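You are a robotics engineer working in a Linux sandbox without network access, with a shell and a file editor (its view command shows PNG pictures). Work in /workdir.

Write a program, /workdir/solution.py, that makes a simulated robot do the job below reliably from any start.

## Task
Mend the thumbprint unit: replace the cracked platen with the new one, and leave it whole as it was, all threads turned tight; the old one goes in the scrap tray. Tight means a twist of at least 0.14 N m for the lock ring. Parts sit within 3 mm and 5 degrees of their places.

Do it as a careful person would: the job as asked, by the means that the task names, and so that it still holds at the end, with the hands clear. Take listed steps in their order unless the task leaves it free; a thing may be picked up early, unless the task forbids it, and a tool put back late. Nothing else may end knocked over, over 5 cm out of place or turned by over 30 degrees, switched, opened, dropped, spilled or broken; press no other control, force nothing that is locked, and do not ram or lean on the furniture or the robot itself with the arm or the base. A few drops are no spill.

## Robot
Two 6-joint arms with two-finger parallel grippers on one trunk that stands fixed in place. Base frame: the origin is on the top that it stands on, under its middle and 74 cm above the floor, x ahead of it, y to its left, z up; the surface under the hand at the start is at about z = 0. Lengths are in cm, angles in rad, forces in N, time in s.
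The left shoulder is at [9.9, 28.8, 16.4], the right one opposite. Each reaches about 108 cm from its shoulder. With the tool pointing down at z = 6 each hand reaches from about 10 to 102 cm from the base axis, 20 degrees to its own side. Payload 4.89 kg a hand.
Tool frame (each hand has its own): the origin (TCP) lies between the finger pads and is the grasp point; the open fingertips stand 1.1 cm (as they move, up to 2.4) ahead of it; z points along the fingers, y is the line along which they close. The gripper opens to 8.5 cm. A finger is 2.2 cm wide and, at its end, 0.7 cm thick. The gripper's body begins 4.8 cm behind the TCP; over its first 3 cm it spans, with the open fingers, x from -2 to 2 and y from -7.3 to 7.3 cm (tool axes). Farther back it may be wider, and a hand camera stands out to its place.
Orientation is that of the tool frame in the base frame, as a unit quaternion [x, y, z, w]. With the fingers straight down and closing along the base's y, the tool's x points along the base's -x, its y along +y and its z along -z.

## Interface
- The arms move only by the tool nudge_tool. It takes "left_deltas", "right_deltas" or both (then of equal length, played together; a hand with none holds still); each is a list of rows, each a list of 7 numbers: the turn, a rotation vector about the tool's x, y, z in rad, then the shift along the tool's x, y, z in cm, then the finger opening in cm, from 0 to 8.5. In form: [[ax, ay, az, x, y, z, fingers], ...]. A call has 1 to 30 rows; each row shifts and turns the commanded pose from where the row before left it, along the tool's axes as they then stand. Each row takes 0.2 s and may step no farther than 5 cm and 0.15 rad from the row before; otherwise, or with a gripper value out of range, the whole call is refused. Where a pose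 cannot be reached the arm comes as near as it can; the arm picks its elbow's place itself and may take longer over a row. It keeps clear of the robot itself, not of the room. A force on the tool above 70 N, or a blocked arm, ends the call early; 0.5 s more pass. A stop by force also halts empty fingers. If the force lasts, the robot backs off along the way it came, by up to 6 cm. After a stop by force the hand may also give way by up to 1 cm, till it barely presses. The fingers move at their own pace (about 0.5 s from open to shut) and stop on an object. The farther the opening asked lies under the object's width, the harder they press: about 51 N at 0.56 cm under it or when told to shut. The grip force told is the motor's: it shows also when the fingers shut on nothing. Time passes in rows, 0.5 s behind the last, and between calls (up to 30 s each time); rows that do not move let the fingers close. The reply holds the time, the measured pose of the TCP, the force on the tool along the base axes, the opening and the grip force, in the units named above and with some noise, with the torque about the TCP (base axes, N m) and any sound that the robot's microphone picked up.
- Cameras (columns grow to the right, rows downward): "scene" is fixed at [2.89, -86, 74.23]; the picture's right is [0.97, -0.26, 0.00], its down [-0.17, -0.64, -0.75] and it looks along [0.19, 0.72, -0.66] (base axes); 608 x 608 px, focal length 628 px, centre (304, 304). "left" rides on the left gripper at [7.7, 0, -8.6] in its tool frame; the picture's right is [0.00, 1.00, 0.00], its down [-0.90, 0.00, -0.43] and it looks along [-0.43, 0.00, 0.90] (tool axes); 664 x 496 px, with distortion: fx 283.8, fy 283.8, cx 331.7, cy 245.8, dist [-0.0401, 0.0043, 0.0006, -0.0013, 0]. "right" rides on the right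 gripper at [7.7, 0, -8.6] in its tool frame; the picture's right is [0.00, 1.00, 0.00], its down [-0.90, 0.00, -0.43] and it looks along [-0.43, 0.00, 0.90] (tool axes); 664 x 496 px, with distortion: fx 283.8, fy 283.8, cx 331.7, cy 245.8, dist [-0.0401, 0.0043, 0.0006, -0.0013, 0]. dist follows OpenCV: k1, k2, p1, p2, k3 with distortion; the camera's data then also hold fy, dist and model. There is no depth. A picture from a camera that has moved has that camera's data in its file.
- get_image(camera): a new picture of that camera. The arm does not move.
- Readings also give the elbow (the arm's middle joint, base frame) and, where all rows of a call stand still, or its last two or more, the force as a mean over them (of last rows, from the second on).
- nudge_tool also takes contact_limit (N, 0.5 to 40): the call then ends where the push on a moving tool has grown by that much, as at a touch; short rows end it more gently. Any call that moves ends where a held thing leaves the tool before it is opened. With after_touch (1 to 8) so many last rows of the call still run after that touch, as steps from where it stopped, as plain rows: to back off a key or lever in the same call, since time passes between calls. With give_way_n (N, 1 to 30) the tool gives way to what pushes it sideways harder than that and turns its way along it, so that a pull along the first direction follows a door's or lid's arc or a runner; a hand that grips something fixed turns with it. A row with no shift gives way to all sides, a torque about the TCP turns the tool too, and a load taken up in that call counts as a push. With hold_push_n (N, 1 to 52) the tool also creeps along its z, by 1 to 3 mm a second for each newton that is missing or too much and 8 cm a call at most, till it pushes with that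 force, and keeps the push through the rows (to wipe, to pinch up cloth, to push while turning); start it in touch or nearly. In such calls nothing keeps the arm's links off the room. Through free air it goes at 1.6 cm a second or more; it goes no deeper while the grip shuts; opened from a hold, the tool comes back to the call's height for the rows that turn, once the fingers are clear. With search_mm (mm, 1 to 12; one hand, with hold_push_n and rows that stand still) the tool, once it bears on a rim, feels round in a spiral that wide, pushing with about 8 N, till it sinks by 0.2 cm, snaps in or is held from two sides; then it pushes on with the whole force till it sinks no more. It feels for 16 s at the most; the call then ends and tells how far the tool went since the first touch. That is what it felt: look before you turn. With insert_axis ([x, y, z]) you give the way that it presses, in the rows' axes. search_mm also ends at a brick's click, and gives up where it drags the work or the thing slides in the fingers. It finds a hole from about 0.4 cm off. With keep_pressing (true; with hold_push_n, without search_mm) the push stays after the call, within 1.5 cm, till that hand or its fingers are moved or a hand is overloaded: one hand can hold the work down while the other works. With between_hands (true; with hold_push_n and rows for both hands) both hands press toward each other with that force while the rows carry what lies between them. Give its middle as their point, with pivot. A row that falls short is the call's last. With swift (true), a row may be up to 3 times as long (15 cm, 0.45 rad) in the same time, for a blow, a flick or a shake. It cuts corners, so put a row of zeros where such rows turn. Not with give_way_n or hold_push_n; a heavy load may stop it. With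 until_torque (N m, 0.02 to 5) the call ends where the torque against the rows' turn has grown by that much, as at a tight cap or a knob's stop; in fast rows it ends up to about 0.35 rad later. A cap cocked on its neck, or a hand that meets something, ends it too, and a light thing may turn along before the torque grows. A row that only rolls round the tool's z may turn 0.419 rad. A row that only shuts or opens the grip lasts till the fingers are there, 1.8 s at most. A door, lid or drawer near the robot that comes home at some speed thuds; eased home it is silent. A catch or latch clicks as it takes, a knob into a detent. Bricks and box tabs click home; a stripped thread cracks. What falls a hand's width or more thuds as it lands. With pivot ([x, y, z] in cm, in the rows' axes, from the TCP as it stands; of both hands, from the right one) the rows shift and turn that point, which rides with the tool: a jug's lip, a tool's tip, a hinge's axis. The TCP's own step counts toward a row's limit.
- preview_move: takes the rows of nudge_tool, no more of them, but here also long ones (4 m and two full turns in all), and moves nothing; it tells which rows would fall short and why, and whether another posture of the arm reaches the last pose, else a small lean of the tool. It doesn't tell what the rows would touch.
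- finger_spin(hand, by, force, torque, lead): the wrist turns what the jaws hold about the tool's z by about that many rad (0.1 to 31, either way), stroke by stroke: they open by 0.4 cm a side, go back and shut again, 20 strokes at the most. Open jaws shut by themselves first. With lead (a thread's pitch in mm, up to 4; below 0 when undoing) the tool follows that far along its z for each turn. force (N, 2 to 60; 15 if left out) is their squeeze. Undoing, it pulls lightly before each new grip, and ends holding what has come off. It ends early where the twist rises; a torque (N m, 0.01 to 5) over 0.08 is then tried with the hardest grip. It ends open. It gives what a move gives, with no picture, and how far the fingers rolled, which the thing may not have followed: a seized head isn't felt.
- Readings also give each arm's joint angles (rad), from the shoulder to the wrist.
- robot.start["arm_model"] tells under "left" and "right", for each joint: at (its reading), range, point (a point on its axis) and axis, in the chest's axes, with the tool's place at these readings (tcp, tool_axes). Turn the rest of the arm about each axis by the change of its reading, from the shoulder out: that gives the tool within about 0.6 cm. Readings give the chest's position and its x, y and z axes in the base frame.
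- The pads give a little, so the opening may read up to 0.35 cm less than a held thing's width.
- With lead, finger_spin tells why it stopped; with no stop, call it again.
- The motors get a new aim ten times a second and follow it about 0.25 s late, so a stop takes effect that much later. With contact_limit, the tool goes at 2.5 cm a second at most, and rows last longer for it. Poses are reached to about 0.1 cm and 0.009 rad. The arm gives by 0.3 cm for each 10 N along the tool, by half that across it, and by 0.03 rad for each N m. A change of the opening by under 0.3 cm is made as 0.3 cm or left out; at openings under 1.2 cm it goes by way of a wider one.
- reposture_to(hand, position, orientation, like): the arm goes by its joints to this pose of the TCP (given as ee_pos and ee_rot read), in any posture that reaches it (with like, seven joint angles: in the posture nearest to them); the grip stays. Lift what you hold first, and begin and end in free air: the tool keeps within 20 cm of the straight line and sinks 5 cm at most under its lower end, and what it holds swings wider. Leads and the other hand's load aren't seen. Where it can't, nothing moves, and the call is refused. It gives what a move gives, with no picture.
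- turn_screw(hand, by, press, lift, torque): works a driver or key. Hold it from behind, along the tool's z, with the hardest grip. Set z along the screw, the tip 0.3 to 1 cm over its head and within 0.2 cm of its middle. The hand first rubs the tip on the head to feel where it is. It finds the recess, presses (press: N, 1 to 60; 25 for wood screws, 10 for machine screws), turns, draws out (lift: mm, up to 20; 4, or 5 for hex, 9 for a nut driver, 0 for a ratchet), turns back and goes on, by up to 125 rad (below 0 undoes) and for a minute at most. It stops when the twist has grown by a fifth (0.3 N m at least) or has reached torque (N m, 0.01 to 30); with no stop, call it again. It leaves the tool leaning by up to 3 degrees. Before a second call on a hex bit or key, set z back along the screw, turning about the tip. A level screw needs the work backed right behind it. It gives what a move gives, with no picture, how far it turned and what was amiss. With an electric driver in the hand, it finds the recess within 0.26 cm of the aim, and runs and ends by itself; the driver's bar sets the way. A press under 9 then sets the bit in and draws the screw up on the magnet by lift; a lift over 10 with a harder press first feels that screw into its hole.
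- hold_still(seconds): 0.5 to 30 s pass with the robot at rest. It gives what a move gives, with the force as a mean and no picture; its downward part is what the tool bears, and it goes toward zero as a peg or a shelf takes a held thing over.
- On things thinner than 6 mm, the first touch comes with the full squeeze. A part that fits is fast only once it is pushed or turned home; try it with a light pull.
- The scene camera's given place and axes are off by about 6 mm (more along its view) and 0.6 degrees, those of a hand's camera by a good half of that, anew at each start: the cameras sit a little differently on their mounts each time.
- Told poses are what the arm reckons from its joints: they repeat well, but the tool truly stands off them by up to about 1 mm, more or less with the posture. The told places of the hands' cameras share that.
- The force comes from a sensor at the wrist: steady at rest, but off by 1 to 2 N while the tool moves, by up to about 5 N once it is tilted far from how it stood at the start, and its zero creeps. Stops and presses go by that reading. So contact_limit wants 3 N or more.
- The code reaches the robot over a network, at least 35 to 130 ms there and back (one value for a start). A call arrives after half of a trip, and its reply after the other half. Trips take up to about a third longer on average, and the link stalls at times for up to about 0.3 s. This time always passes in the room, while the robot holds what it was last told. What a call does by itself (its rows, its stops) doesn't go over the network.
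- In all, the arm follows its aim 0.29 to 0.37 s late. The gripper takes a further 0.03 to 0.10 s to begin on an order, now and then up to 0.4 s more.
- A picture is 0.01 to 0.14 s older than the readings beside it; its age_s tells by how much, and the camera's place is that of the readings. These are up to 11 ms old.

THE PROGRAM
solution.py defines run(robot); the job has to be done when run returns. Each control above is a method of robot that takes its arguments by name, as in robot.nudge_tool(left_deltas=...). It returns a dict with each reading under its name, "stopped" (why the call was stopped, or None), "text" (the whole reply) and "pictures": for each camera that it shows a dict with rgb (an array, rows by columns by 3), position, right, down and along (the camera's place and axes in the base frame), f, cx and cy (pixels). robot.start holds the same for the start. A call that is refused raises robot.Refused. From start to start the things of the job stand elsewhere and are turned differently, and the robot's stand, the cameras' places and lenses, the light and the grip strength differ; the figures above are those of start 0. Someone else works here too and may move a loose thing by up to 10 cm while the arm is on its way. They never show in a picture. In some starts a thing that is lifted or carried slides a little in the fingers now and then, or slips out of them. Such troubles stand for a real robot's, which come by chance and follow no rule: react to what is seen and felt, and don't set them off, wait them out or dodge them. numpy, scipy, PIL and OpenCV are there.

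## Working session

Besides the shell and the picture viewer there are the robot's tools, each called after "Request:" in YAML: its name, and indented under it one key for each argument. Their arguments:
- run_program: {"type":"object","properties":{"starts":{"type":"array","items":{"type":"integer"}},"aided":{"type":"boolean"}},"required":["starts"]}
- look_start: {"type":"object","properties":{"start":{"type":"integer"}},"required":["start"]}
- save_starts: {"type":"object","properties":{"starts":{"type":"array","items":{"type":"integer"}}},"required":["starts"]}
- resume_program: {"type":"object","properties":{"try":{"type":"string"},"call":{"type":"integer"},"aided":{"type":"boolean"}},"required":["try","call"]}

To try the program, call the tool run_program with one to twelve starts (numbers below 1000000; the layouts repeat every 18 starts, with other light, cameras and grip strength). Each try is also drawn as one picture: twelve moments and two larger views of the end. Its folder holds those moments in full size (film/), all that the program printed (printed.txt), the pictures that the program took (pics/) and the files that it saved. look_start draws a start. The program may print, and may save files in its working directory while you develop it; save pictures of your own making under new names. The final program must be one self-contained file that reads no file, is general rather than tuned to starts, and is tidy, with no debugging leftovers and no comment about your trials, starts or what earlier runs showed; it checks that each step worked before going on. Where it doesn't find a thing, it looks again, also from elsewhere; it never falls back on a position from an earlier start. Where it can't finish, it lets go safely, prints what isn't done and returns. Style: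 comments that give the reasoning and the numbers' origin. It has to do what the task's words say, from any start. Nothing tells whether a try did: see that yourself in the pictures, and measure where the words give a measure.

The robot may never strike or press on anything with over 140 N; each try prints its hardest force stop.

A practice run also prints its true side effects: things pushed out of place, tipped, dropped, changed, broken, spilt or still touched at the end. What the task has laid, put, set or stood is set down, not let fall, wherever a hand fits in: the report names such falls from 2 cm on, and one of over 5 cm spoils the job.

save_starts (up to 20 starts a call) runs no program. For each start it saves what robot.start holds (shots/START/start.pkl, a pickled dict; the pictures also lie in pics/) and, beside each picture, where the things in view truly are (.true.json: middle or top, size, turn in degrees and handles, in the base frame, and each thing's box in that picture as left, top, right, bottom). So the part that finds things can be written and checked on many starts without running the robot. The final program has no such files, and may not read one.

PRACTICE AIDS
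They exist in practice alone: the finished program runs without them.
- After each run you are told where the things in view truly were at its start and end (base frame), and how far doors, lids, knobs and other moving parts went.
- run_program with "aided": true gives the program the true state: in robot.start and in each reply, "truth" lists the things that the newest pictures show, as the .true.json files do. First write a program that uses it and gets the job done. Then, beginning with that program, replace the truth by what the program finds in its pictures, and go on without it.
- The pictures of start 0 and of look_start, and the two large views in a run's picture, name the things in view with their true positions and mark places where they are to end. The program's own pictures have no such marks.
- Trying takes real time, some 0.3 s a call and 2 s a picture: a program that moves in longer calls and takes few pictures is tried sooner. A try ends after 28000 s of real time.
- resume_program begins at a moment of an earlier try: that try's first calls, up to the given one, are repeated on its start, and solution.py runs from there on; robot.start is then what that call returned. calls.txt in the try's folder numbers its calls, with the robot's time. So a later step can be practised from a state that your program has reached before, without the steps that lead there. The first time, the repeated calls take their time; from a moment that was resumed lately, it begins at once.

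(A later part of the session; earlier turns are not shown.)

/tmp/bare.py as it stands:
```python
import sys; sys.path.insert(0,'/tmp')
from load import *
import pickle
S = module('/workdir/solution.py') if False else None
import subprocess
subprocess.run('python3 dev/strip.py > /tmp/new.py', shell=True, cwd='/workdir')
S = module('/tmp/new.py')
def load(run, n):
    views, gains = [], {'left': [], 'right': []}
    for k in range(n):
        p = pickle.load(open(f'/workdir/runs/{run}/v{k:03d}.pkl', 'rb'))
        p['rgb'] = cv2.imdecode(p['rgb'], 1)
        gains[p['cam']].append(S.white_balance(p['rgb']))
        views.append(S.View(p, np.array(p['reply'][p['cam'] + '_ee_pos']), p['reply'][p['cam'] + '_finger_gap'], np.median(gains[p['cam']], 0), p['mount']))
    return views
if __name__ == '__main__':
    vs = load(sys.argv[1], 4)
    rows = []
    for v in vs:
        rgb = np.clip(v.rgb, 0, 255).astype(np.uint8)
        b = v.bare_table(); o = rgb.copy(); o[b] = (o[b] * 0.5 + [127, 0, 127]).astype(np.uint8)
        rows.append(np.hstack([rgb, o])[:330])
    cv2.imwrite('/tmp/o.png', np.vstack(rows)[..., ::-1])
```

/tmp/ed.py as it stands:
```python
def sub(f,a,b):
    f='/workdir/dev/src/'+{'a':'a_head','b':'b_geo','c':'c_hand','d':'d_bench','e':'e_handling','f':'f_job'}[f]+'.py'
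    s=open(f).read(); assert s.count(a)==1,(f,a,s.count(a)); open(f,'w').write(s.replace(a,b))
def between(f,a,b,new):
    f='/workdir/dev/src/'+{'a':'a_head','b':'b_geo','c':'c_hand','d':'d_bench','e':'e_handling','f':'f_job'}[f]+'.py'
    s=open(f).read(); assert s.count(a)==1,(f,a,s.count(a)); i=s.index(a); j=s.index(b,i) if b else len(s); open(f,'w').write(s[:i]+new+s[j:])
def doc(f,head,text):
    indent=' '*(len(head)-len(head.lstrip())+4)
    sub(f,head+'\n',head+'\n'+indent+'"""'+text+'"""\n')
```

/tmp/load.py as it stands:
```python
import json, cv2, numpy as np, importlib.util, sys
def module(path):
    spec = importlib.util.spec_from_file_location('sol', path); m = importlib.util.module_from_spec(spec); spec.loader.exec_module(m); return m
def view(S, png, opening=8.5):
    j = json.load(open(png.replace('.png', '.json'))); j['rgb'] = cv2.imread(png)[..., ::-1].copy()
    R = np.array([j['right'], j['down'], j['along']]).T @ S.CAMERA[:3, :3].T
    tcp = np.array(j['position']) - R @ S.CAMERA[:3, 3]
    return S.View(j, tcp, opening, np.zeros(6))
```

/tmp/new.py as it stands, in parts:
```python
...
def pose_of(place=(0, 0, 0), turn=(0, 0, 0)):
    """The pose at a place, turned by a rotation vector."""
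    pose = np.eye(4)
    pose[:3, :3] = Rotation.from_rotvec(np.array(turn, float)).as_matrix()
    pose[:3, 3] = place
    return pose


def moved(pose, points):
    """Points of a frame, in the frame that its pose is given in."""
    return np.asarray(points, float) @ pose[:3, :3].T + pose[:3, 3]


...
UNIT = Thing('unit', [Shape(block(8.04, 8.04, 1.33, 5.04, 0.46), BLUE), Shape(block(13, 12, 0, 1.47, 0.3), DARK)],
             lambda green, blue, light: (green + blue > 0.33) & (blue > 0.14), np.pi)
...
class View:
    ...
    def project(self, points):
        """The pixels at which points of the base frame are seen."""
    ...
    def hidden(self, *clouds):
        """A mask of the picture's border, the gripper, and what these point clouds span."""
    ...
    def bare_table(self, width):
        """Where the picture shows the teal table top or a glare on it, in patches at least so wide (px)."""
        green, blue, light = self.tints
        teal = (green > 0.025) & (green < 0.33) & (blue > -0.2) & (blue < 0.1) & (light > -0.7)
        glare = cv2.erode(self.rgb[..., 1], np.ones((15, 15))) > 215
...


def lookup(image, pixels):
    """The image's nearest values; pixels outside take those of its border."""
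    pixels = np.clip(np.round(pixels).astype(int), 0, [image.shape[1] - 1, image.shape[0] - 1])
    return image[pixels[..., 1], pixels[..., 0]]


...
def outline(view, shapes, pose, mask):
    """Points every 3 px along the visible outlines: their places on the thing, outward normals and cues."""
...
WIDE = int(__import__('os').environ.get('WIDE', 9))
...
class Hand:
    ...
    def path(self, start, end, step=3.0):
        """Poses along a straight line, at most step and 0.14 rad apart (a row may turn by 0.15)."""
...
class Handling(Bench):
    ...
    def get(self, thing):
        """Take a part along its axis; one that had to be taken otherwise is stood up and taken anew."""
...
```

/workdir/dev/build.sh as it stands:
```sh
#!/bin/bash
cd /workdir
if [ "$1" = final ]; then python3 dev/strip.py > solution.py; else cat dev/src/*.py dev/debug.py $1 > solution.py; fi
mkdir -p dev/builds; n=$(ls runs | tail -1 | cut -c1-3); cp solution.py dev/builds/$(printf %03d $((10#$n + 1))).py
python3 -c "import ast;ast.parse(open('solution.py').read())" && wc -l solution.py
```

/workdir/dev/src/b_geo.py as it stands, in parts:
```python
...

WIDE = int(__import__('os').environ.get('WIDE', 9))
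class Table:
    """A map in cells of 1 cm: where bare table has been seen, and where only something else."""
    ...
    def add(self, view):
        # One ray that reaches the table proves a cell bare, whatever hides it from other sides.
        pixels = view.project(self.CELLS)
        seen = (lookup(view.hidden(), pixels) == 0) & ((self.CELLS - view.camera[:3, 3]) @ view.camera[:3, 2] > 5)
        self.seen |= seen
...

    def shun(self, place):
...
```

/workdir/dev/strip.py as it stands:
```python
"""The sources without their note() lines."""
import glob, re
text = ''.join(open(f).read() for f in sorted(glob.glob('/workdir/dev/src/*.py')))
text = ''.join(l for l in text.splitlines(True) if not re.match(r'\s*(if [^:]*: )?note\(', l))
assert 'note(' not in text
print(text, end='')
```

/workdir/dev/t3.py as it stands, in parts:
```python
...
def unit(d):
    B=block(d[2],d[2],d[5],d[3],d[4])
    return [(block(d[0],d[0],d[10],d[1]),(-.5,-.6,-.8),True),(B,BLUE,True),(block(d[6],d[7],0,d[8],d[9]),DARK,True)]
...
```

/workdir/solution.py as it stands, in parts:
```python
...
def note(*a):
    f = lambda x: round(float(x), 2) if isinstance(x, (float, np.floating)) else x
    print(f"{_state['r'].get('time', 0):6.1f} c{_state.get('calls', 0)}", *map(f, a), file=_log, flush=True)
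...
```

View /tmp/o.png

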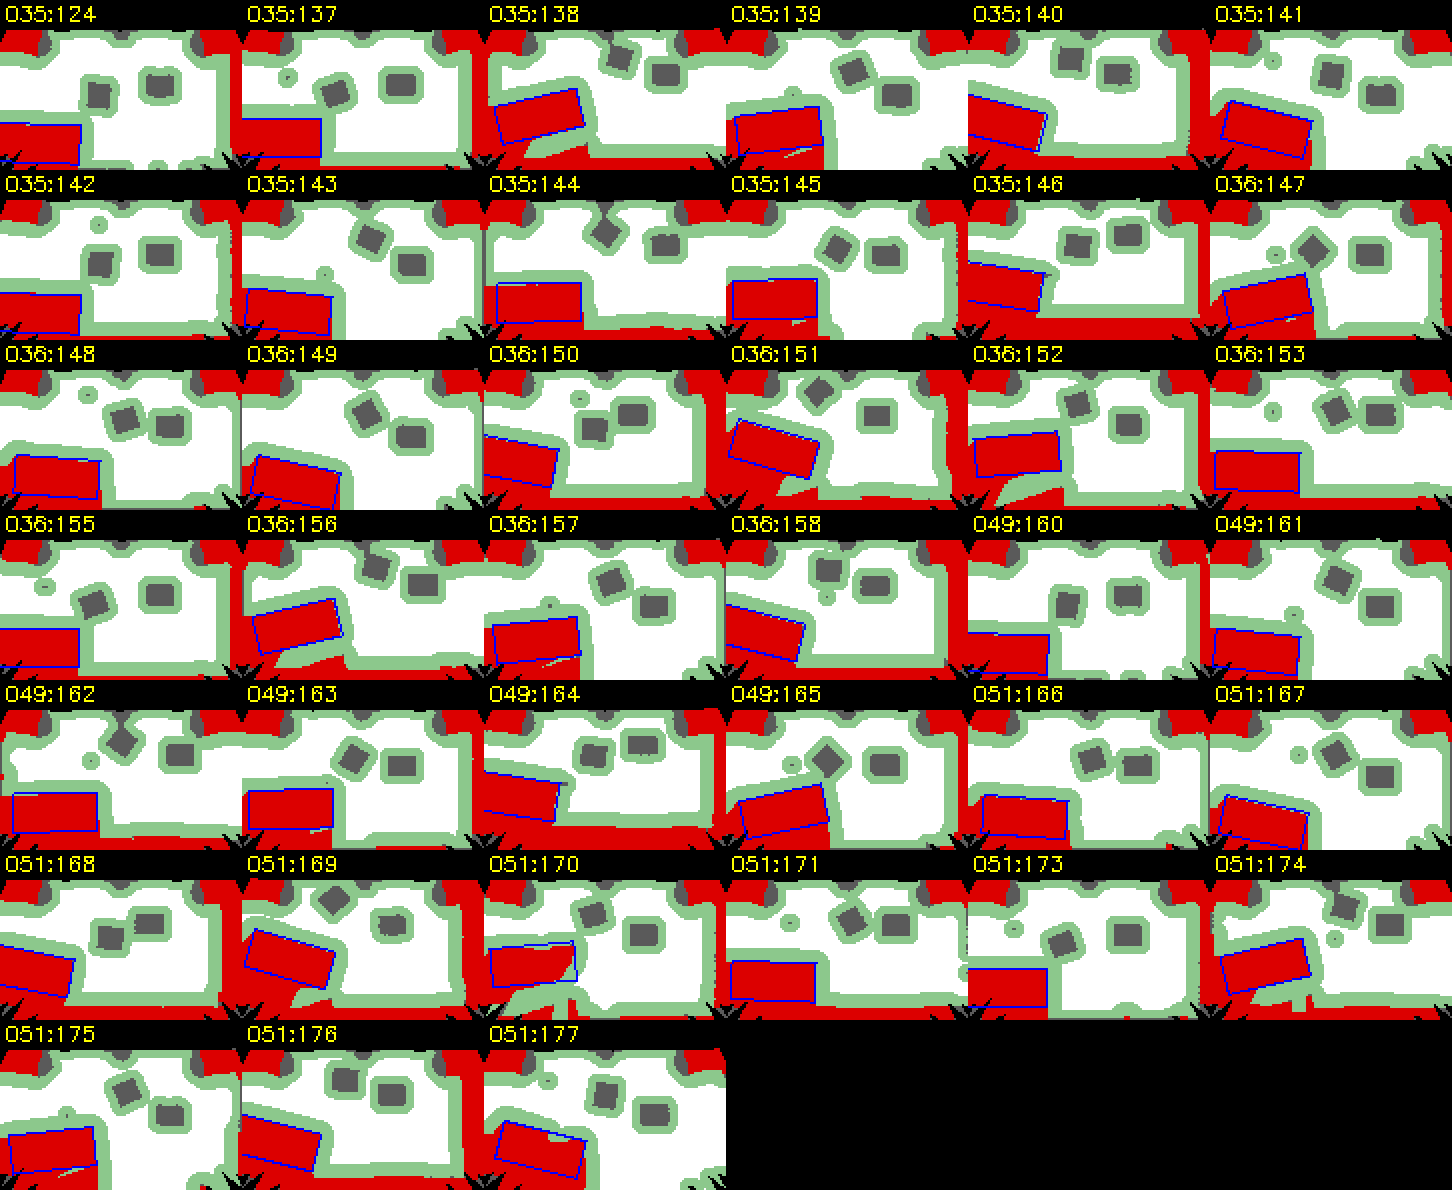

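```bash
cd /workdir && python3 - <<'EOF'
import sys; sys.path.insert(0,'/tmp')
from ed import *
sub('b', "WIDE = int(__import__('os').environ.get('WIDE', 9))\n", "")
sub('b', "        self.bare |= seen & lookup(view.bare_table(WIDE), pixels)\n",
 "        # In bright light the gaps between the leaflet's pictures pass for glare, but they are under 35 px wide.\n"
 "        self.bare |= seen & lookup(view.bare_table(35), pixels)\n")
EOF
diff -r dev/old/src_051 dev/src; cat runs/051_start177/printed.txt; sed -n '/STEP put in the finger guide/,$p' runs/051_start177/log.txt | cut -c1-220 | head -70; grep calibrated runs/051_start177/log.txt
```

```text
diff -r dev/old/src_051/b_geo.py dev/src/b_geo.py
222,223c222,223
<     def bare_table(self):
<         """Where the picture shows the teal table top, or a glare so wide and even that only it can be."""
---
>     def bare_table(self, width):
>         """Where the picture shows the teal table top or a glare on it, in patches at least so wide (px)."""
227c227
<         return cv2.morphologyEx((teal | glare).astype(np.uint8), cv2.MORPH_OPEN, np.ones((9, 9))) > 0
---
>         return cv2.morphologyEx((teal | glare).astype(np.uint8), cv2.MORPH_OPEN, np.ones((width, width))) > 0
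406c406
<         on_table = view.bare_table()[around].sum() > 0.2 * around.sum()
---
>         on_table = view.bare_table(9)[around].sum() > 0.2 * around.sum()
514c514,515
<         self.bare |= seen & lookup(view.bare_table(), pixels)
---
>         # In bright light the gaps between the leaflet's pictures pass for glare, but they are under 35 px wide.
>         self.bare |= seen & lookup(view.bare_table(35), pixels)
cameras {'left': (1.11, 1.11, 1.25, 0.0, 5.0), 'right': (0.91, 1.09, 0.7, 1.0, 5.0)}
Trouble: the finger guide sits +3 mm off its place
Trouble: the unit is not where it was
The unit is mended.
time 1174.7 calls 920 pics 84
 806.7 c627 STEP put in the finger guide
 806.7 c628 chose 26 [ 16.02 -15.01   3.4 ] -0.17 0.0
 810.8 c632   v062 r [ 16.03 -15.04   7.91] -0.17 unit22.4,0.3,0.0/y-10 plat22.4,0.3,5.5 seal22.4,0.3,7.3 ring22.4,0.3,5.6 guid16.1,-15.0,0.0/y-10 old32.0,25.2,-0.1/t90 tray32.0,24.0,0.0
 810.8 c632 see finger guide [ 16.01 -14.95] 169.95 1.84 [0.99]
 818.3 c636 closed finger guide 5.49 [ 0.4 -0.1 -0.4]
 818.3 c637   v063 r [ 16.   -14.95   3.39] -0.17 unit22.4,0.3,0.0/y-10 plat22.4,0.3,5.5 seal22.4,0.3,7.3 ring22.4,0.3,5.6 guid16.1,-15.0,0.0/y-10 old32.0,25.2,-0.1/t90 tray32.0,24.0,0.0
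 818.3 c637 held finger guide [-0.01  0.01  0.  ] 0.01
 819.8 c638 pull 0.02 [ 0.6  -0.3  -0.5   0.05  0.06  0.  ]
 824.5 c640 chose 4 [22.27  0.41  8.39] -0.18 0.0
 827.7 c643   v064 r [22.32  0.43 13.56] -0.17 unit22.4,0.3,0.0/y-10 plat22.4,0.3,5.5 seal22.4,0.3,7.3 ring22.4,0.3,5.6 guid22.4,0.4,10.2/y-10 old32.0,25.2,-0.1/t90 tray32.0,24.0,0.0
 827.7 c643 held finger guide [-0. -0.  0.] 0.01
 827.7 c643 see unit [22.1   0.47] 169.93 1.55 [0.74, 0.74]
 827.7 c643 line [-0.23  0.03 -1.07]
 831.3 c646   v065 r [22.11  0.44 12.5 ] -0.17 unit22.4,0.3,0.0/y-10 plat22.4,0.3,5.5 seal22.4,0.3,7.3 ring22.4,0.3,5.6 guid22.2,0.4,9.1/y-10 old32.0,25.2,-0.1/t90 tray32.0,24.0,0.0
 831.3 c646 held finger guide [-0.  0.  0.] 0.01
 831.3 c646 see unit [22.05  0.46] 169.73 1.45 [0.66, 0.62]
 831.3 c646 line [-0.08  0.01 -0.01]
 846.0 c658 pressed [0.   0.05 3.57] [-1.    2.    5.   -0.02 -0.09  0.02]
 846.0 c658 lowered finger guide [0. 0. 0.] [22.04  0.51  8.42]
 859.6 c670 pressed [-0.01  0.02  3.26] [ 0.3   1.    7.4   0.03 -0.19  0.02]
 859.6 c670 lowered finger guide [0.07 0.   0.  ] [22.13  0.47  8.11]
 898.2 c704 pressed [0.07 0.03 0.65] [ 3.9  -2.9  10.4  -0.44 -0.35 -0.03]
 898.2 c704 lowered finger guide [0.04 0.06 0.  ] [22.13  0.55  5.5 ]
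 902.2 c708   v066 r [22.02  0.48 13.01] -0.18 unit22.4,0.3,0.0/y-10 plat22.4,0.3,5.5 seal22.3,0.3,7.3 ring22.4,0.3,5.6 guid22.2,0.5,5.5/y-10 old32.0,25.2,-0.1/t90 tray32.0,24.0,0.0
 902.2 c708 see unit [22.08  0.48] 169.93 1.47 [0.72, 0.71]
 917.8 c721 pressed [-0.01 -0.01  0.8 ] [-0.1   1.7   4.4   0.05  0.07  0.01]
 917.8 c721 felt finger guide 0.4
 929.7 c732    STOP stopped in row 2 (right hand): the force on the tool passed its limit at 70 N (the readings are from after the stop); the commanded pose is now the measured one
 932.0 c733    STOP stopped in row 1 (right hand): the held thing left the tool; the commanded pose is now the measured one
 947.9 c745 pressed [-0.04 -0.03  0.93] [-1.6  -6.1  52.1  -0.56  0.18  0.  ]
 947.9 c745 home finger guide 0.33
 954.1 c749 TROUBLE the finger guide sits +3 mm off its place
 955.6 c751 chose 27 [22.08  0.48 22.  ] 0.91 0.0
 959.5 c755   v067 r [22.11  0.51 21.96] 0.91 unit22.4,0.3,0.0/y-10 plat22.4,0.3,5.5 seal22.4,0.3,7.3 ring22.4,0.3,5.6 guid22.2,0.6,5.5/t1/y-10 old32.0,25.2,-0.1/t90 tray32.0,24.0,0.0
 959.5 c755 find unit [21.67  0.65] 79.98 0.45
 959.5 c756 chose 27 [22.13  0.55 20.  ] -1.39 0.0
 965.7 c760   v068 r [22.11  0.53 19.94] -1.39 unit22.4,0.3,0.0/y-10 plat22.4,0.3,5.5 seal22.4,0.3,7.3 ring22.4,0.3,5.6 guid22.2,0.6,5.5/t1/y-10 old32.0,25.2,-0.1/t90 tray32.0,24.0,0.0
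 965.7 c761 chose 27 [22.13  0.55 20.  ] 0.11 0.0
 970.4 c765   v069 r [22.13  0.54 20.02] 0.11 unit22.4,0.3,0.0/y-10 plat22.4,0.3,5.5 seal22.4,0.3,7.3 ring22.4,0.3,5.6 guid22.2,0.6,5.5/t1/y-10 old32.0,25.2,-0.1/t90 tray32.0,24.0,0.0
 970.4 c766 chose 27 [22.13  0.55 20.  ] 1.71 0.0
 975.3 c770   v070 r [22.11  0.54 19.99] 1.71 unit22.4,0.3,0.0/y-10 plat22.4,0.3,5.5 seal22.4,0.3,7.3 ring22.4,0.3,5.6 guid22.2,0.6,5.5/t1/y-10 old32.0,25.2,-0.1/t90 tray32.0,24.0,0.0
 975.3 c771 chose 27 [22.13  0.55 20.  ] 3.21 0.0
 980.0 c775   v071 r [22.1   0.54 20.  ] 3.21 unit22.4,0.3,0.0/y-10 plat22.4,0.3,5.5 seal22.4,0.3,7.3 ring22.4,0.3,5.6 guid22.2,0.6,5.5/t1/y-10 old32.0,25.2,-0.1/t90 tray32.0,24.0,0.0
 980.0 c776 chose 27 [20.9   4.57 15.93] -1.38 0.0
 989.9 c781   v072 r [20.89  4.55 16.08] -1.38 unit22.4,0.3,0.0/y-10 plat22.4,0.3,5.5 seal22.4,0.3,7.3 ring22.4,0.3,5.6 guid22.2,0.6,5.5/t1/y-10 old32.0,25.2,-0.1/t90 tray32.0,24.0,0.0
 989.9 c782 chose 24 [17.7   0.16 15.93] 0.12 0.0
 994.5 c786   v073 r [17.73  0.22 15.94] 0.12 unit22.4,0.3,0.0/y-10 plat22.4,0.3,5.5 seal22.4,0.3,7.3 ring22.4,0.3,5.6 guid22.2,0.6,5.5/t1/y-10 old32.0,25.2,-0.1/t90 tray32.0,24.0,0.0
 994.5 c787 chose 27 [22.27 -3.31 15.93] 1.72 0.0
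 999.5 c791   v074 r [22.26 -3.33 15.97] 1.72 unit22.4,0.3,0.0/y-10 plat22.4,0.3,5.5 seal22.4,0.3,7.3 ring22.4,0.3,5.6 guid22.2,0.6,5.5/t1/y-10 old32.0,25.2,-0.1/t90 tray32.0,24.0,0.0
 999.5 c792 chose 27 [25.66  0.97 15.93] 3.22 0.0
1004.1 c796   v075 r [25.69  0.96 15.92] 3.22 unit22.4,0.3,0.0/y-10 plat22.4,0.3,5.5 seal22.4,0.3,7.3 ring22.4,0.3,5.6 guid22.2,0.6,5.5/t1/y-10 old32.0,25.2,-0.1/t90 tray32.0,24.0,0.0
1004.1 c796 measured finger guide [21.67  0.65  6.92] [22.11  0.72  5.49] 0.18 1.56
1004.1 c797 chose 27 [22.12  0.72  8.89] 2.96 0.0
1032.3 c800   v076 r [22.07  0.71 13.39] 2.96 unit22.4,0.3,0.0/y-10 plat22.4,0.3,5.5 seal22.4,0.3,7.3 ring22.4,0.3,5.6 guid22.2,0.6,5.5/t1/y-10 old32.0,25.2,-0.1/t90 tray32.0,24.0,0.0
1032.3 c800 see finger guide [22.12  0.67] 169.49 1.69 [0.96]
1043.1 c807 closed finger guide 5.49 [ 0.2 -0.4  0.3]
1043.1 c808   v077 r [22.15  0.68  8.88] 2.95 unit22.4,0.3,0.0/y-10 plat22.4,0.3,5.5 seal22.3,0.3,7.3 ring22.4,0.3,5.6 guid22.3,0.6,5.5/y-11 old32.0,25.2,-0.1/t90 tray32.0,24.0,0.0
1043.1 c808 held finger guide [ 0.06  0.02 -0.  ] -0.14
1044.8 c809 pull 0.02 [ 0.   -0.3   0.    0.05 -0.01 -0.02]
1047.6 c811 chose 4 [21.69  0.68  8.39] 1.4 0.0
1051.3 c814   v078 r [21.8   0.73 13.61] 1.4 unit22.4,0.3,0.0/y-10 plat22.4,0.3,5.5 seal22.3,0.3,7.3 ring22.4,0.3,5.6 guid21.9,0.6,10.2/y-100 old32.0,25.2,-0.1/t90 tray32.0,24.0,0.0
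1051.3 c814 held finger guide [ 0.   -0.01 -0.  ] -0.14
1051.3 c814 see unit [22.87  0.83] 79.8 1.17 [0.45, 0.69]
1051.3 c814 TROUBLE the unit is not where it was
1054.0 c816 chose 27 [21.67  0.65 22.  ] 0.92 0.0
1057.0 c820   v079 r [21.66  0.61 22.01] 0.92 unit22.4,0.3,0.0/y-10 plat22.4,0.3,5.5 seal22.3,0.3,7.3 ring22.4,0.3,5.6 guid21.7,0.5,18.6/t1/y-127 old32.0,25.2,-0.1/t90 tray32.0,24.0,0.0
1057.0 c820 find unit [22.25  0.43] 169.81 0.91
1057.0 c821 chose 4 [22.21  0.44  8.39] 2.97 0.0
1062.1 c824   v080 r [22.11  0.42 13.66] 2.97 unit22.4,0.3,0.0/y-10 plat22.4,0.3,5.5 seal22.3,0.3,7.3 ring22.4,0.3,5.6 guid22.2,0.4,9.8/y-10 old32.0,25.2,-0.1/t90 tray32.0,24.0,0.0
1062.1 c824 held finger guide [0.   0.01 0.5 ] -0.14
  61.4 c56 calibrated [ 0.35  0.27 -0.18 -0.   -0.   -0.  ] 0.91
```

```bash
cd /workdir && cat > /tmp/v177.py <<'EOF'
import sys; sys.path.insert(0,'/tmp')
from bare import *
vs = load('051_start177', 68)
rows = []
for k, pose in ((64, (22.1, 0.47, 169.93)), (67, (21.67, .65, 80))):
    v = vs[k]; rgb = np.clip(v.rgb * 1.5, 0, 255).astype(np.uint8); o = rgb.copy()
    for p, col in ((pose, (255, 0, 0)), ((22.37, 0.33, 170), (0, 255, 0))):
        P = S.pose_of((p[0], p[1], 0), np.radians(p[2]) * S.Z)
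        pts, _, _ = S.outline(v, S.UNIT.shapes, P, v.hidden(S.moved(P, S.STACK)))
        for q in v.project(S.moved(P, pts)): o[int(round(q[1])), int(round(q[0]))] = col
    rows.append(np.hstack([rgb, o]))
cv2.imwrite('/tmp/o.png', np.vstack(rows)[..., ::-1])
EOF
python3 /tmp/v177.py
```

```text
(no output)
```

View /tmp/o.png

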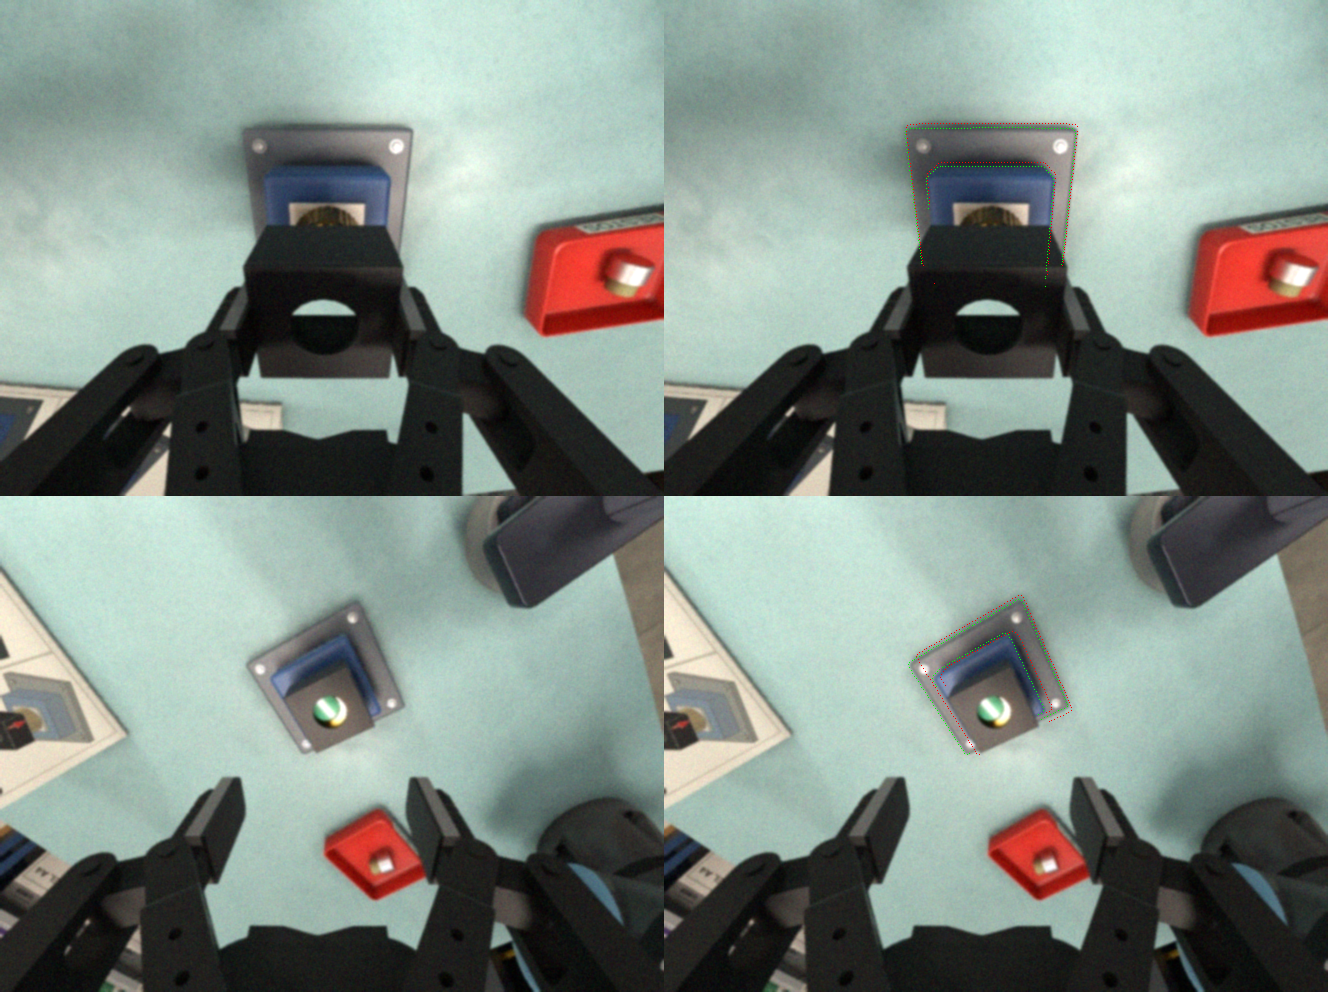

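```bash
cd /workdir && python3 - <<'EOF'
import glob, re, numpy as np
rows = []
for d in sorted(glob.glob('runs/03[1-8]_*') + glob.glob('runs/04[89]_*') + glob.glob('runs/051_*')):
    try: L = open(d + '/log.txt').read().split('\n')
    except FileNotFoundError: continue
    last = None; errs = []; fs = []
    for l in L:
        m = re.search(r' v\d\d\d .* unit(-?[\d.]+),(-?[\d.]+),[^/]*/y(-?\d+)', l)
        if m: last = tuple(map(float, m.groups()))
        elif '  v0' in l or '  v1' in l: last = None
        m = re.search(r'see unit \[\s*(-?[\d.]+)\s+(-?[\d.]+)\s*\] (-?[\d.]+) ([\d.]+) \[([\d.]+)', l)
        if m and last:
            x, y, yaw, w, s = map(float, m.groups()); errs.append((np.hypot(x - last[0], y - last[1]), s, w))
        m = re.search(r'find unit \[\s*(-?[\d.]+)\s+(-?[\d.]+)\s*\] (-?[\d.]+) ([\d.]+)', l)
        if m and last:
            x, y, yaw, s = map(float, m.groups()); fs.append((np.hypot(x - last[0], y - last[1]), abs((yaw - last[2] + 90) % 180 - 90), s))
    if errs:
        e = np.array(errs); f = np.array(fs or [(0, 0, 1)]); rows.append((d[5:], e[:, 0].max(), e[:, 1].min(), np.median(e[:, 1]), e[:, 2].min(), f[:, 0].max(), f[:, 1].max(), f[:, 2].min()))
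for r in rows:
    if r[1] > 0.2 or r[2] < 0.8 or r[6] > 5 or r[0].startswith('051'): print(r[0], *(f'{x:.2f}' for x in r[1:]))
print(len(rows))
EOF
```

```text
031_start4 0.07 0.81 1.00 1.64 50.95 19.03 0.55
032_start105 0.09 0.88 1.00 1.74 52.74 81.76 0.46
033_start112 0.15 0.77 1.00 1.66 0.73 0.52 0.79
033_start120 0.14 0.71 0.95 1.62 0.48 0.16 0.90
033_start123 0.09 0.78 0.88 1.75 0.46 0.22 0.87
034_start128 0.09 0.77 1.00 1.69 0.47 0.37 0.84
035_start124 0.09 0.78 0.94 1.73 0.26 0.04 0.82
035_start137 0.13 0.79 0.98 1.74 0.33 0.44 0.93
035_start142 0.13 0.76 0.99 1.73 0.45 0.16 0.81
036_start158 0.09 0.78 0.98 1.74 0.54 0.40 0.88
051_start166 0.10 0.67 0.95 1.54 0.30 0.50 0.76
051_start167 0.10 0.80 0.87 1.70 0.81 0.05 0.84
051_start168 0.17 0.67 0.85 1.59 0.32 0.77 0.69
051_start169 0.10 0.81 0.93 1.74 0.60 0.06 0.91
051_start170 0.08 0.88 1.00 1.77 0.05 0.15 0.87
051_start171 0.11 0.89 0.98 1.79 0.19 0.48 0.90
051_start172 0.10 0.85 0.94 1.72 0.47 0.17 0.84
051_start173 0.09 0.69 0.98 1.55 0.18 0.10 0.83
051_start174 0.25 0.58 0.87 1.46 0.05 0.35 0.87
051_start175 0.15 0.79 0.99 1.66 0.19 0.89 0.79
051_start176 0.28 0.52 0.97 1.41 0.07 0.14 0.78
051_start177 0.71 0.45 0.93 1.17 0.81 89.98 0.45
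104
```

```bash
cd /workdir && dev/build.sh final && cp solution.py dev/final_052.py && grep -c "note(" solution.py; awk 'length > 120' solution.py | wc -l; grep -n -E "truth|open\(|pickle|import os|random" solution.py; python3 -m pyflakes solution.py 2>/dev/null; tail -22 solution.py
```

```text
1582 solution.py
0
0
                self.stand_by(hand)


def run(robot):
    """Do the steps in their order, and tell which of them are left undone."""
    job = Job(robot)
    steps = {'find the things': job.survey,
             'measure the unit': job.calibrate,
             'take off the finger guide': partial(job.set_aside, GUIDE),
             'undo the lock ring': partial(job.set_aside, RING),
             'take the cracked platen out': job.part_them,
             'lay the cracked platen in the tray': job.scrap,
             'set the seal aside': partial(job.set_aside, SEAL),
             **{f'put in the {thing.name}': partial(job.put_in, thing) for thing in FITS}}
    undone = list(steps)
    for name, step in steps.items():
        if job.attempt(step):
            undone.remove(name)
        elif step != job.scrap:  # the unit can be made whole without that one
            break
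    job.leave()
    print('Not done: ' + '; '.join(undone) if undone else 'The unit is mended.')
```

Request:
run_program:
  starts: [225,226,227,228,229,230,231,232,233,234,235,236]

```text
start 225: the program ran to its end; ended at 921 s after 731 calls; force stops 0; side effects: none; picture: runs/052_start225/film.png
truly, at the start (base frame, cm): thumbprint unit middle [20.0, 2.5, 3.2], turned -152.0 degrees; platen middle [20.4, -27.5, 1.6], turned 141.0 degrees; finger guide middle [20.0, 2.5, 6.9], turned -152.0 degrees; cracked platen middle [20.0, 2.5, 7.1], turned -152.0 degrees; leaflet middle [50.2, -36.8, 13.3], turned -92.0 degrees
truly, at the end (base frame, cm): thumbprint unit middle [19.9, 2.4, 3.2], turned -152.0 degrees; platen middle [19.9, 2.4, 7.1], turned 135.0 degrees; platen seal middle [19.9, 2.4, 7.7], turned 94.0 degrees; lock ring middle [19.9, 2.4, 7.0], turned -106.0 degrees; finger guide middle [19.9, 2.4, 6.9], turned -152.0 degrees; cracked platen middle [22.1, 24.0, 1.8], turned -149.0 degrees; scrap tray top [22.0, 24.0, 0.4], turned -90.0 degrees; leaflet middle [50.2, -36.8, 13.3], turned -92.0 degrees; scrap tray middle [22.0, 24.0, 1.4], turned -90.0 degrees
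The unit is mended.

start 226: the program ran to its end; ended at 847 s after 708 calls; force stops 0; side effects: none; picture: runs/052_start226/film.png
truly, at the start (base frame, cm): thumbprint unit middle [15.3, 15.0, 3.2], turned 110.0 degrees; platen middle [4.5, 8.9, 1.6], turned -3.0 degrees; finger guide middle [15.3, 15.0, 6.9], turned 110.0 degrees; scrap tray top [22.6, -11.3, 0.4], turned 135.0 degrees; scrap tray middle [22.6, -11.3, 1.4], turned 135.0 degrees
truly, at the end (base frame, cm): thumbprint unit middle [15.1, 15.2, 3.2], turned 110.0 degrees; platen middle [15.2, 15.2, 7.1], turned -6.0 degrees; lock ring middle [15.1, 15.2, 7.0], turned 170.0 degrees; finger guide middle [15.1, 15.2, 6.9], turned 110.0 degrees; cracked platen middle [22.7, -11.4, 1.8], turned -51.0 degrees; scrap tray top [22.6, -11.3, 0.4], turned 135.0 degrees
The unit is mended.

start 227: the program ran to its end; ended at 917 s after 738 calls; force stops 0; side effects: none; picture: runs/052_start227/film.png
truly, at the start (base frame, cm): thumbprint unit middle [31.6, -13.3, 3.2], turned -69.0 degrees; platen middle [23.5, -36.3, 1.6], turned 110.0 degrees; finger guide middle [31.6, -13.3, 6.9], turned -69.0 degrees; cracked platen middle [31.6, -13.3, 7.1], turned -69.0 degrees; leaflet middle [53.7, -41.5, 13.3], turned -90.0 degrees
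truly, at the end (base frame, cm): thumbprint unit middle [31.5, -13.3, 3.2], turned -69.0 degrees; platen middle [31.5, -13.2, 7.1], turned 106.0 degrees; platen seal middle [31.5, -13.3, 7.7], turned -161.0 degrees; lock ring middle [31.5, -13.3, 7.0], turned 9.0 degrees; finger guide middle [31.5, -13.3, 6.9], turned -69.0 degrees; cracked platen middle [27.5, 19.3, 1.8], turned -112.0 degrees; scrap tray top [27.0, 19.0, 0.4], turned -90.0 degrees; leaflet middle [53.7, -41.5, 13.3], turned -90.0 degrees; scrap tray middle [27.0, 19.0, 1.4], turned -90.0 degrees
The unit is mended.

start 228: the program ran to its end; ended at 874 s after 714 calls; force stops 0; side effects: none; picture: runs/052_start228/film.png
truly, at the start (base frame, cm): thumbprint unit middle [13.4, 6.8, 3.2], turned -106.0 degrees; platen middle [28.7, 1.9, 1.6], turned 12.0 degrees; finger guide middle [13.4, 6.8, 6.9], turned -106.0 degrees; cracked platen middle [13.4, 6.8, 7.1], turned -106.0 degrees; scrap tray middle [22.0, 29.0, 1.4], turned -90.0 degrees; leaflet middle [42.7, -32.7, 13.3], turned -77.0 degrees
truly, at the end (base frame, cm): thumbprint unit middle [13.4, 6.7, 3.2], turned -106.0 degrees; platen middle [13.4, 6.6, 7.1], turned 21.0 degrees; platen seal middle [13.4, 6.6, 7.7], turned 141.0 degrees; finger guide middle [13.4, 6.7, 6.9], turned -106.0 degrees; cracked platen middle [22.1, 28.8, 1.8], turned 45.0 degrees; scrap tray top [22.0, 29.0, 0.4], turned -90.0 degrees; leaflet middle [42.7, -32.7, 13.3], turned -77.0 degrees; scrap tray middle [22.0, 29.0, 1.4], turned -90.0 degrees
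The unit is mended.

start 229: the program ran to its end; ended at 991 s after 825 calls; force stops 0; side effects: none; picture: runs/052_start229/film.png
truly, at the start (base frame, cm): thumbprint unit middle [20.7, 3.1, 3.2], turned -68.0 degrees; platen middle [31.8, -26.2, 1.6], turned -120.0 degrees; finger guide middle [20.7, 3.1, 6.9], turned -68.0 degrees; cracked platen middle [20.7, 3.1, 7.1], turned -68.0 degrees; scrap tray top [32.0, 24.0, 0.4], turned -90.0 degrees; leaflet middle [49.8, -34.1, 13.3], turned -84.0 degrees; scrap tray middle [32.0, 24.0, 1.4], turned -90.0 degrees
truly, at the end (base frame, cm): thumbprint unit middle [20.6, 3.0, 3.2], turned -68.0 degrees; lock ring middle [20.6, 3.0, 7.0], turned -24.0 degrees; finger guide middle [20.6, 3.0, 6.9], turned -68.0 degrees; cracked platen middle [31.8, 24.1, 1.8], turned -99.0 degrees; scrap tray top [32.1, 24.0, 0.4], turned -90.0 degrees; leaflet middle [49.8, -34.1, 13.3], turned -84.0 degrees; scrap tray middle [32.1, 24.0, 1.4], turned -90.0 degrees
Trouble: the lock ring slipped out of the fingers
Trouble: the finger guide is not where it was
The unit is mended.

start 230: the program ran to its end; ended at 885 s after 705 calls; force stops 0; side effects: none; picture: runs/052_start230/film.png
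truly, at the start (base frame, cm): thumbprint unit middle [14.7, -8.9, 3.2], turned -95.0 degrees; platen middle [27.7, -9.3, 1.6], turned 50.0 degrees; finger guide middle [14.7, -8.9, 6.9], turned -95.0 degrees; cracked platen middle [14.7, -8.9, 7.1], turned -95.0 degrees; scrap tray top [22.0, 14.0, 0.4], turned -90.0 degrees; leaflet middle [45.9, -43.6, 13.3], turned -104.0 degrees
truly, at the end (base frame, cm): thumbprint unit middle [14.6, -9.1, 3.2], turned -95.0 degrees; platen middle [14.5, -9.1, 7.1], turned 54.0 degrees; platen seal middle [14.5, -9.1, 7.7], turned 154.0 degrees; lock ring middle [14.6, -9.1, 7.0], turned -1.0 degrees; finger guide middle [14.6, -9.1, 6.9], turned -95.0 degrees; cracked platen middle [21.8, 14.6, 1.8], turned -126.0 degrees; scrap tray top [22.0, 14.0, 0.4], turned -90.0 degrees; leaflet middle [45.9, -43.6, 13.3], turned -104.0 degrees
The unit is mended.

start 231: the program ran to its end; ended at 996 s after 733 calls; force stops 0; side effects: none; picture: runs/052_start231/film.png
truly, at the start (base frame, cm): thumbprint unit middle [22.5, 0.4, 3.2], turned -10.0 degrees; platen middle [15.4, -27.4, 1.6], turned 29.0 degrees; lock ring middle [22.5, 0.4, 7.0], turned -10.0 degrees; finger guide middle [22.5, 0.4, 6.9], turned -10.0 degrees; cracked platen middle [22.5, 0.4, 7.1], turned -10.0 degrees; scrap tray top [32.0, 24.0, 0.4], turned -90.0 degrees; leaflet middle [49.4, -32.2, 13.3], turned -104.0 degrees; scrap tray middle [32.0, 24.0, 1.4], turned -90.0 degrees
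truly, at the end (base frame, cm): thumbprint unit middle [22.4, 0.2, 3.2], turned -10.0 degrees; platen middle [22.3, 0.1, 7.1], turned 26.0 degrees; platen seal middle [22.3, 0.1, 7.7], turned -123.0 degrees; lock ring middle [22.4, 0.2, 7.0], turned 87.0 degrees; finger guide middle [22.4, 0.2, 6.9], turned -10.0 degrees; cracked platen middle [32.1, 24.4, 1.8], turned -99.0 degrees; scrap tray top [32.0, 24.0, 0.4], turned -90.0 degrees; leaflet middle [49.4, -32.2, 13.3], turned -104.0 degrees; scrap tray middle [32.0, 24.0, 1.4], turned -90.0 degrees
The unit is mended.

start 232: the program ran to its end; ended at 1007 s after 825 calls; force stops 0; side effects: none; picture: runs/052_start232/film.png
truly, at the start (base frame, cm): thumbprint unit middle [31.8, -10.6, 3.2], turned -6.0 degrees; platen middle [12.9, -10.9, 1.6], turned 151.0 degrees; lock ring middle [31.8, -10.6, 7.0], turned -6.0 degrees; finger guide middle [31.8, -10.6, 6.9], turned -6.0 degrees; cracked platen middle [31.8, -10.6, 7.1], turned -6.0 degrees; scrap tray top [27.0, 19.0, 0.4], turned -90.0 degrees; leaflet middle [56.3, -41.5, 13.3], turned -92.0 degrees; scrap tray middle [27.0, 19.0, 1.4], turned -90.0 degrees
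truly, at the end (base frame, cm): thumbprint unit middle [31.7, -10.7, 3.2], turned -6.0 degrees; platen middle [31.7, -10.7, 7.1], turned 143.0 degrees; lock ring middle [31.7, -10.7, 7.0], turned -112.0 degrees; finger guide middle [31.7, -10.7, 6.9], turned -6.0 degrees; cracked platen middle [27.0, 19.2, 1.8], turned -112.0 degrees; scrap tray top [27.0, 19.0, 0.4], turned -90.0 degrees; leaflet middle [56.3, -41.5, 13.3], turned -92.0 degrees; scrap tray middle [27.0, 19.0, 1.4], turned -90.0 degrees
Trouble: the seal slipped out of the fingers
Trouble: the lock ring slipped out of the fingers
The unit is mended.

start 233: the program ran to its end; ended at 1138 s after 917 calls; force stops 0; side effects: none; picture: runs/052_start233/film.png
truly, at the start (base frame, cm): thumbprint unit middle [19.3, 3.5, 3.2], turned -115.0 degrees; platen middle [35.9, -18.2, 1.6], turned 66.0 degrees; finger guide middle [19.3, 3.5, 6.9], turned -115.0 degrees; cracked platen middle [19.3, 3.5, 7.1], turned -115.0 degrees; scrap tray top [32.0, 24.0, 0.4], turned -90.0 degrees; scrap tray middle [32.0, 24.0, 1.4], turned -90.0 degrees; leaflet middle [55.3, -37.3, 13.3], turned -96.0 degrees
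truly, at the end (base frame, cm): thumbprint unit middle [19.2, 3.4, 3.2], turned -115.0 degrees; platen middle [19.2, 3.4, 7.1], turned 59.0 degrees; platen seal middle [19.1, 3.4, 7.7], turned 134.0 degrees; lock ring middle [19.2, 3.4, 7.0], turned -38.0 degrees; finger guide middle [19.2, 3.4, 6.9], turned -115.0 degrees; cracked platen middle [32.0, 24.2, 1.8], turned -99.0 degrees; scrap tray top [32.1, 24.0, 0.4], turned -90.0 degrees; leaflet middle [55.3, -37.3, 13.3], turned -96.0 degrees; scrap tray middle [32.1, 24.0, 1.4], turned -90.0 degrees
Trouble: the seal is not where it was
Trouble: the finger guide sits +4 mm off its place
The unit is mended.

start 234: the program ran to its end; ended at 915 s after 702 calls; force stops 0; side effects: none; picture: runs/052_start234/film.png
truly, at the start (base frame, cm): thumbprint unit middle [15.6, 0.4, 3.2], turned -126.0 degrees; platen middle [24.9, -15.1, 1.6], turned -26.0 degrees; lock ring middle [15.6, 0.4, 7.0], turned -126.0 degrees; finger guide middle [15.6, 0.4, 6.9], turned -126.0 degrees; cracked platen middle [15.6, 0.4, 7.1], turned -126.0 degrees; leaflet middle [50.8, -33.1, 13.3], turned -89.0 degrees; scrap tray middle [22.0, 29.0, 1.4], turned -90.0 degrees
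truly, at the end (base frame, cm): thumbprint unit middle [15.5, 0.3, 3.2], turned -126.0 degrees; platen middle [15.5, 0.4, 7.1], turned -34.0 degrees; platen seal middle [15.5, 0.3, 7.7], turned 142.0 degrees; lock ring middle [15.5, 0.3, 7.0], turned -50.0 degrees; finger guide middle [15.5, 0.3, 6.9], turned -126.0 degrees; cracked platen middle [22.1, 29.1, 1.8], turned 47.0 degrees; scrap tray top [22.1, 29.0, 0.4], turned -90.0 degrees; leaflet middle [50.8, -33.1, 13.3], turned -89.0 degrees; scrap tray middle [22.1, 29.0, 1.4], turned -90.0 degrees
The unit is mended.

start 235: the program ran to its end; ended at 816 s after 685 calls; force stops 0; side effects: none; picture: runs/052_start235/film.png
truly, at the start (base frame, cm): thumbprint unit middle [24.0, -4.5, 3.2], turned -31.0 degrees; platen middle [35.2, -17.4, 1.6], turned -25.0 degrees; finger guide middle [24.0, -4.5, 6.9], turned -31.0 degrees; cracked platen middle [24.0, -4.5, 7.1], turned -31.0 degrees; scrap tray top [27.0, 19.0, 0.4], turned -90.0 degrees; leaflet middle [49.1, -36.3, 13.3], turned -89.0 degrees; scrap tray middle [27.0, 19.0, 1.4], turned -90.0 degrees
truly, at the end (base frame, cm): thumbprint unit middle [23.9, -4.5, 3.2], turned -31.0 degrees; platen middle [23.9, -4.5, 7.1], turned -28.0 degrees; platen seal middle [23.9, -4.4, 7.7], turned -167.0 degrees; lock ring middle [23.9, -4.5, 7.0], turned 72.0 degrees; finger guide middle [23.9, -4.5, 6.9], turned -32.0 degrees; cracked platen middle [27.1, 18.9, 1.8], turned -112.0 degrees; scrap tray top [27.0, 19.0, 0.4], turned -90.0 degrees; leaflet middle [49.1, -36.3, 13.3], turned -89.0 degrees
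The unit is mended.

start 236: the program ran to its end; ended at 839 s after 676 calls; force stops 0; side effects: none; picture: runs/052_start236/film.png
truly, at the start (base frame, cm): thumbprint unit middle [22.3, -5.1, 3.2], turned -98.0 degrees; platen middle [35.9, -18.4, 1.6], turned -102.0 degrees; finger guide middle [22.3, -5.1, 6.9], turned -98.0 degrees; cracked platen middle [22.3, -5.1, 7.1], turned -98.0 degrees; scrap tray top [17.0, 19.0, 0.4], turned -90.0 degrees; leaflet middle [42.6, -44.8, 13.3], turned -99.0 degrees
truly, at the end (base frame, cm): thumbprint unit middle [22.2, -5.3, 3.2], turned -98.0 degrees; platen seal middle [22.2, -5.3, 7.7], turned 151.0 degrees; lock ring middle [22.2, -5.3, 7.0], turned -18.0 degrees; finger guide middle [22.2, -5.3, 6.9], turned -99.0 degrees; cracked platen middle [17.4, 18.6, 1.8], turned -33.0 degrees; scrap tray top [17.0, 19.0, 0.4], turned -90.0 degrees; leaflet middle [42.6, -44.8, 13.3], turned -99.0 degrees
The unit is mended.
```

```bash
cd /workdir && ls runs/052_start233; ls runs/052_start233/pics | tail -4; sed -n 1,5p runs/052_start233/calls.txt | cut -c1-300; tail -5 runs/052_start233/calls.txt | cut -c1-300
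python3 - <<'EOF'
import glob, cv2, numpy as np
ims = []
for d in sorted(glob.glob('runs/052_*')):
    fs = sorted(f for f in glob.glob(d + '/pics/*.png') if 'scene' not in f)
    im = cv2.imread(fs[-1])[120:380, 202:462]; im = cv2.resize(im, None, fx=1.4, fy=1.4)
    cv2.putText(im, d[-3:], (4, 24), 0, 0.8, (0, 255, 255), 2); ims.append(im)
cv2.imwrite('/tmp/o.png', np.vstack([np.hstack(ims[k:k + 4]) for k in range(0, 12, 4)]))
EOF
```

```text
calls.txt
film
film.png
pics
printed.txt
solution.py
942_right.json
942_right.png
973_right.json
973_right.png
1 1.1 s nudge_tool
2 2.6 s nudge_tool
3 5.0 s nudge_tool
4 7.8 s nudge_tool
5 7.8 s get_image
913 1131.2 s nudge_tool
914 1132.3 s nudge_tool
915 1132.4 s get_image
916 1132.7 s preview_move
917 1137.5 s nudge_tool
```

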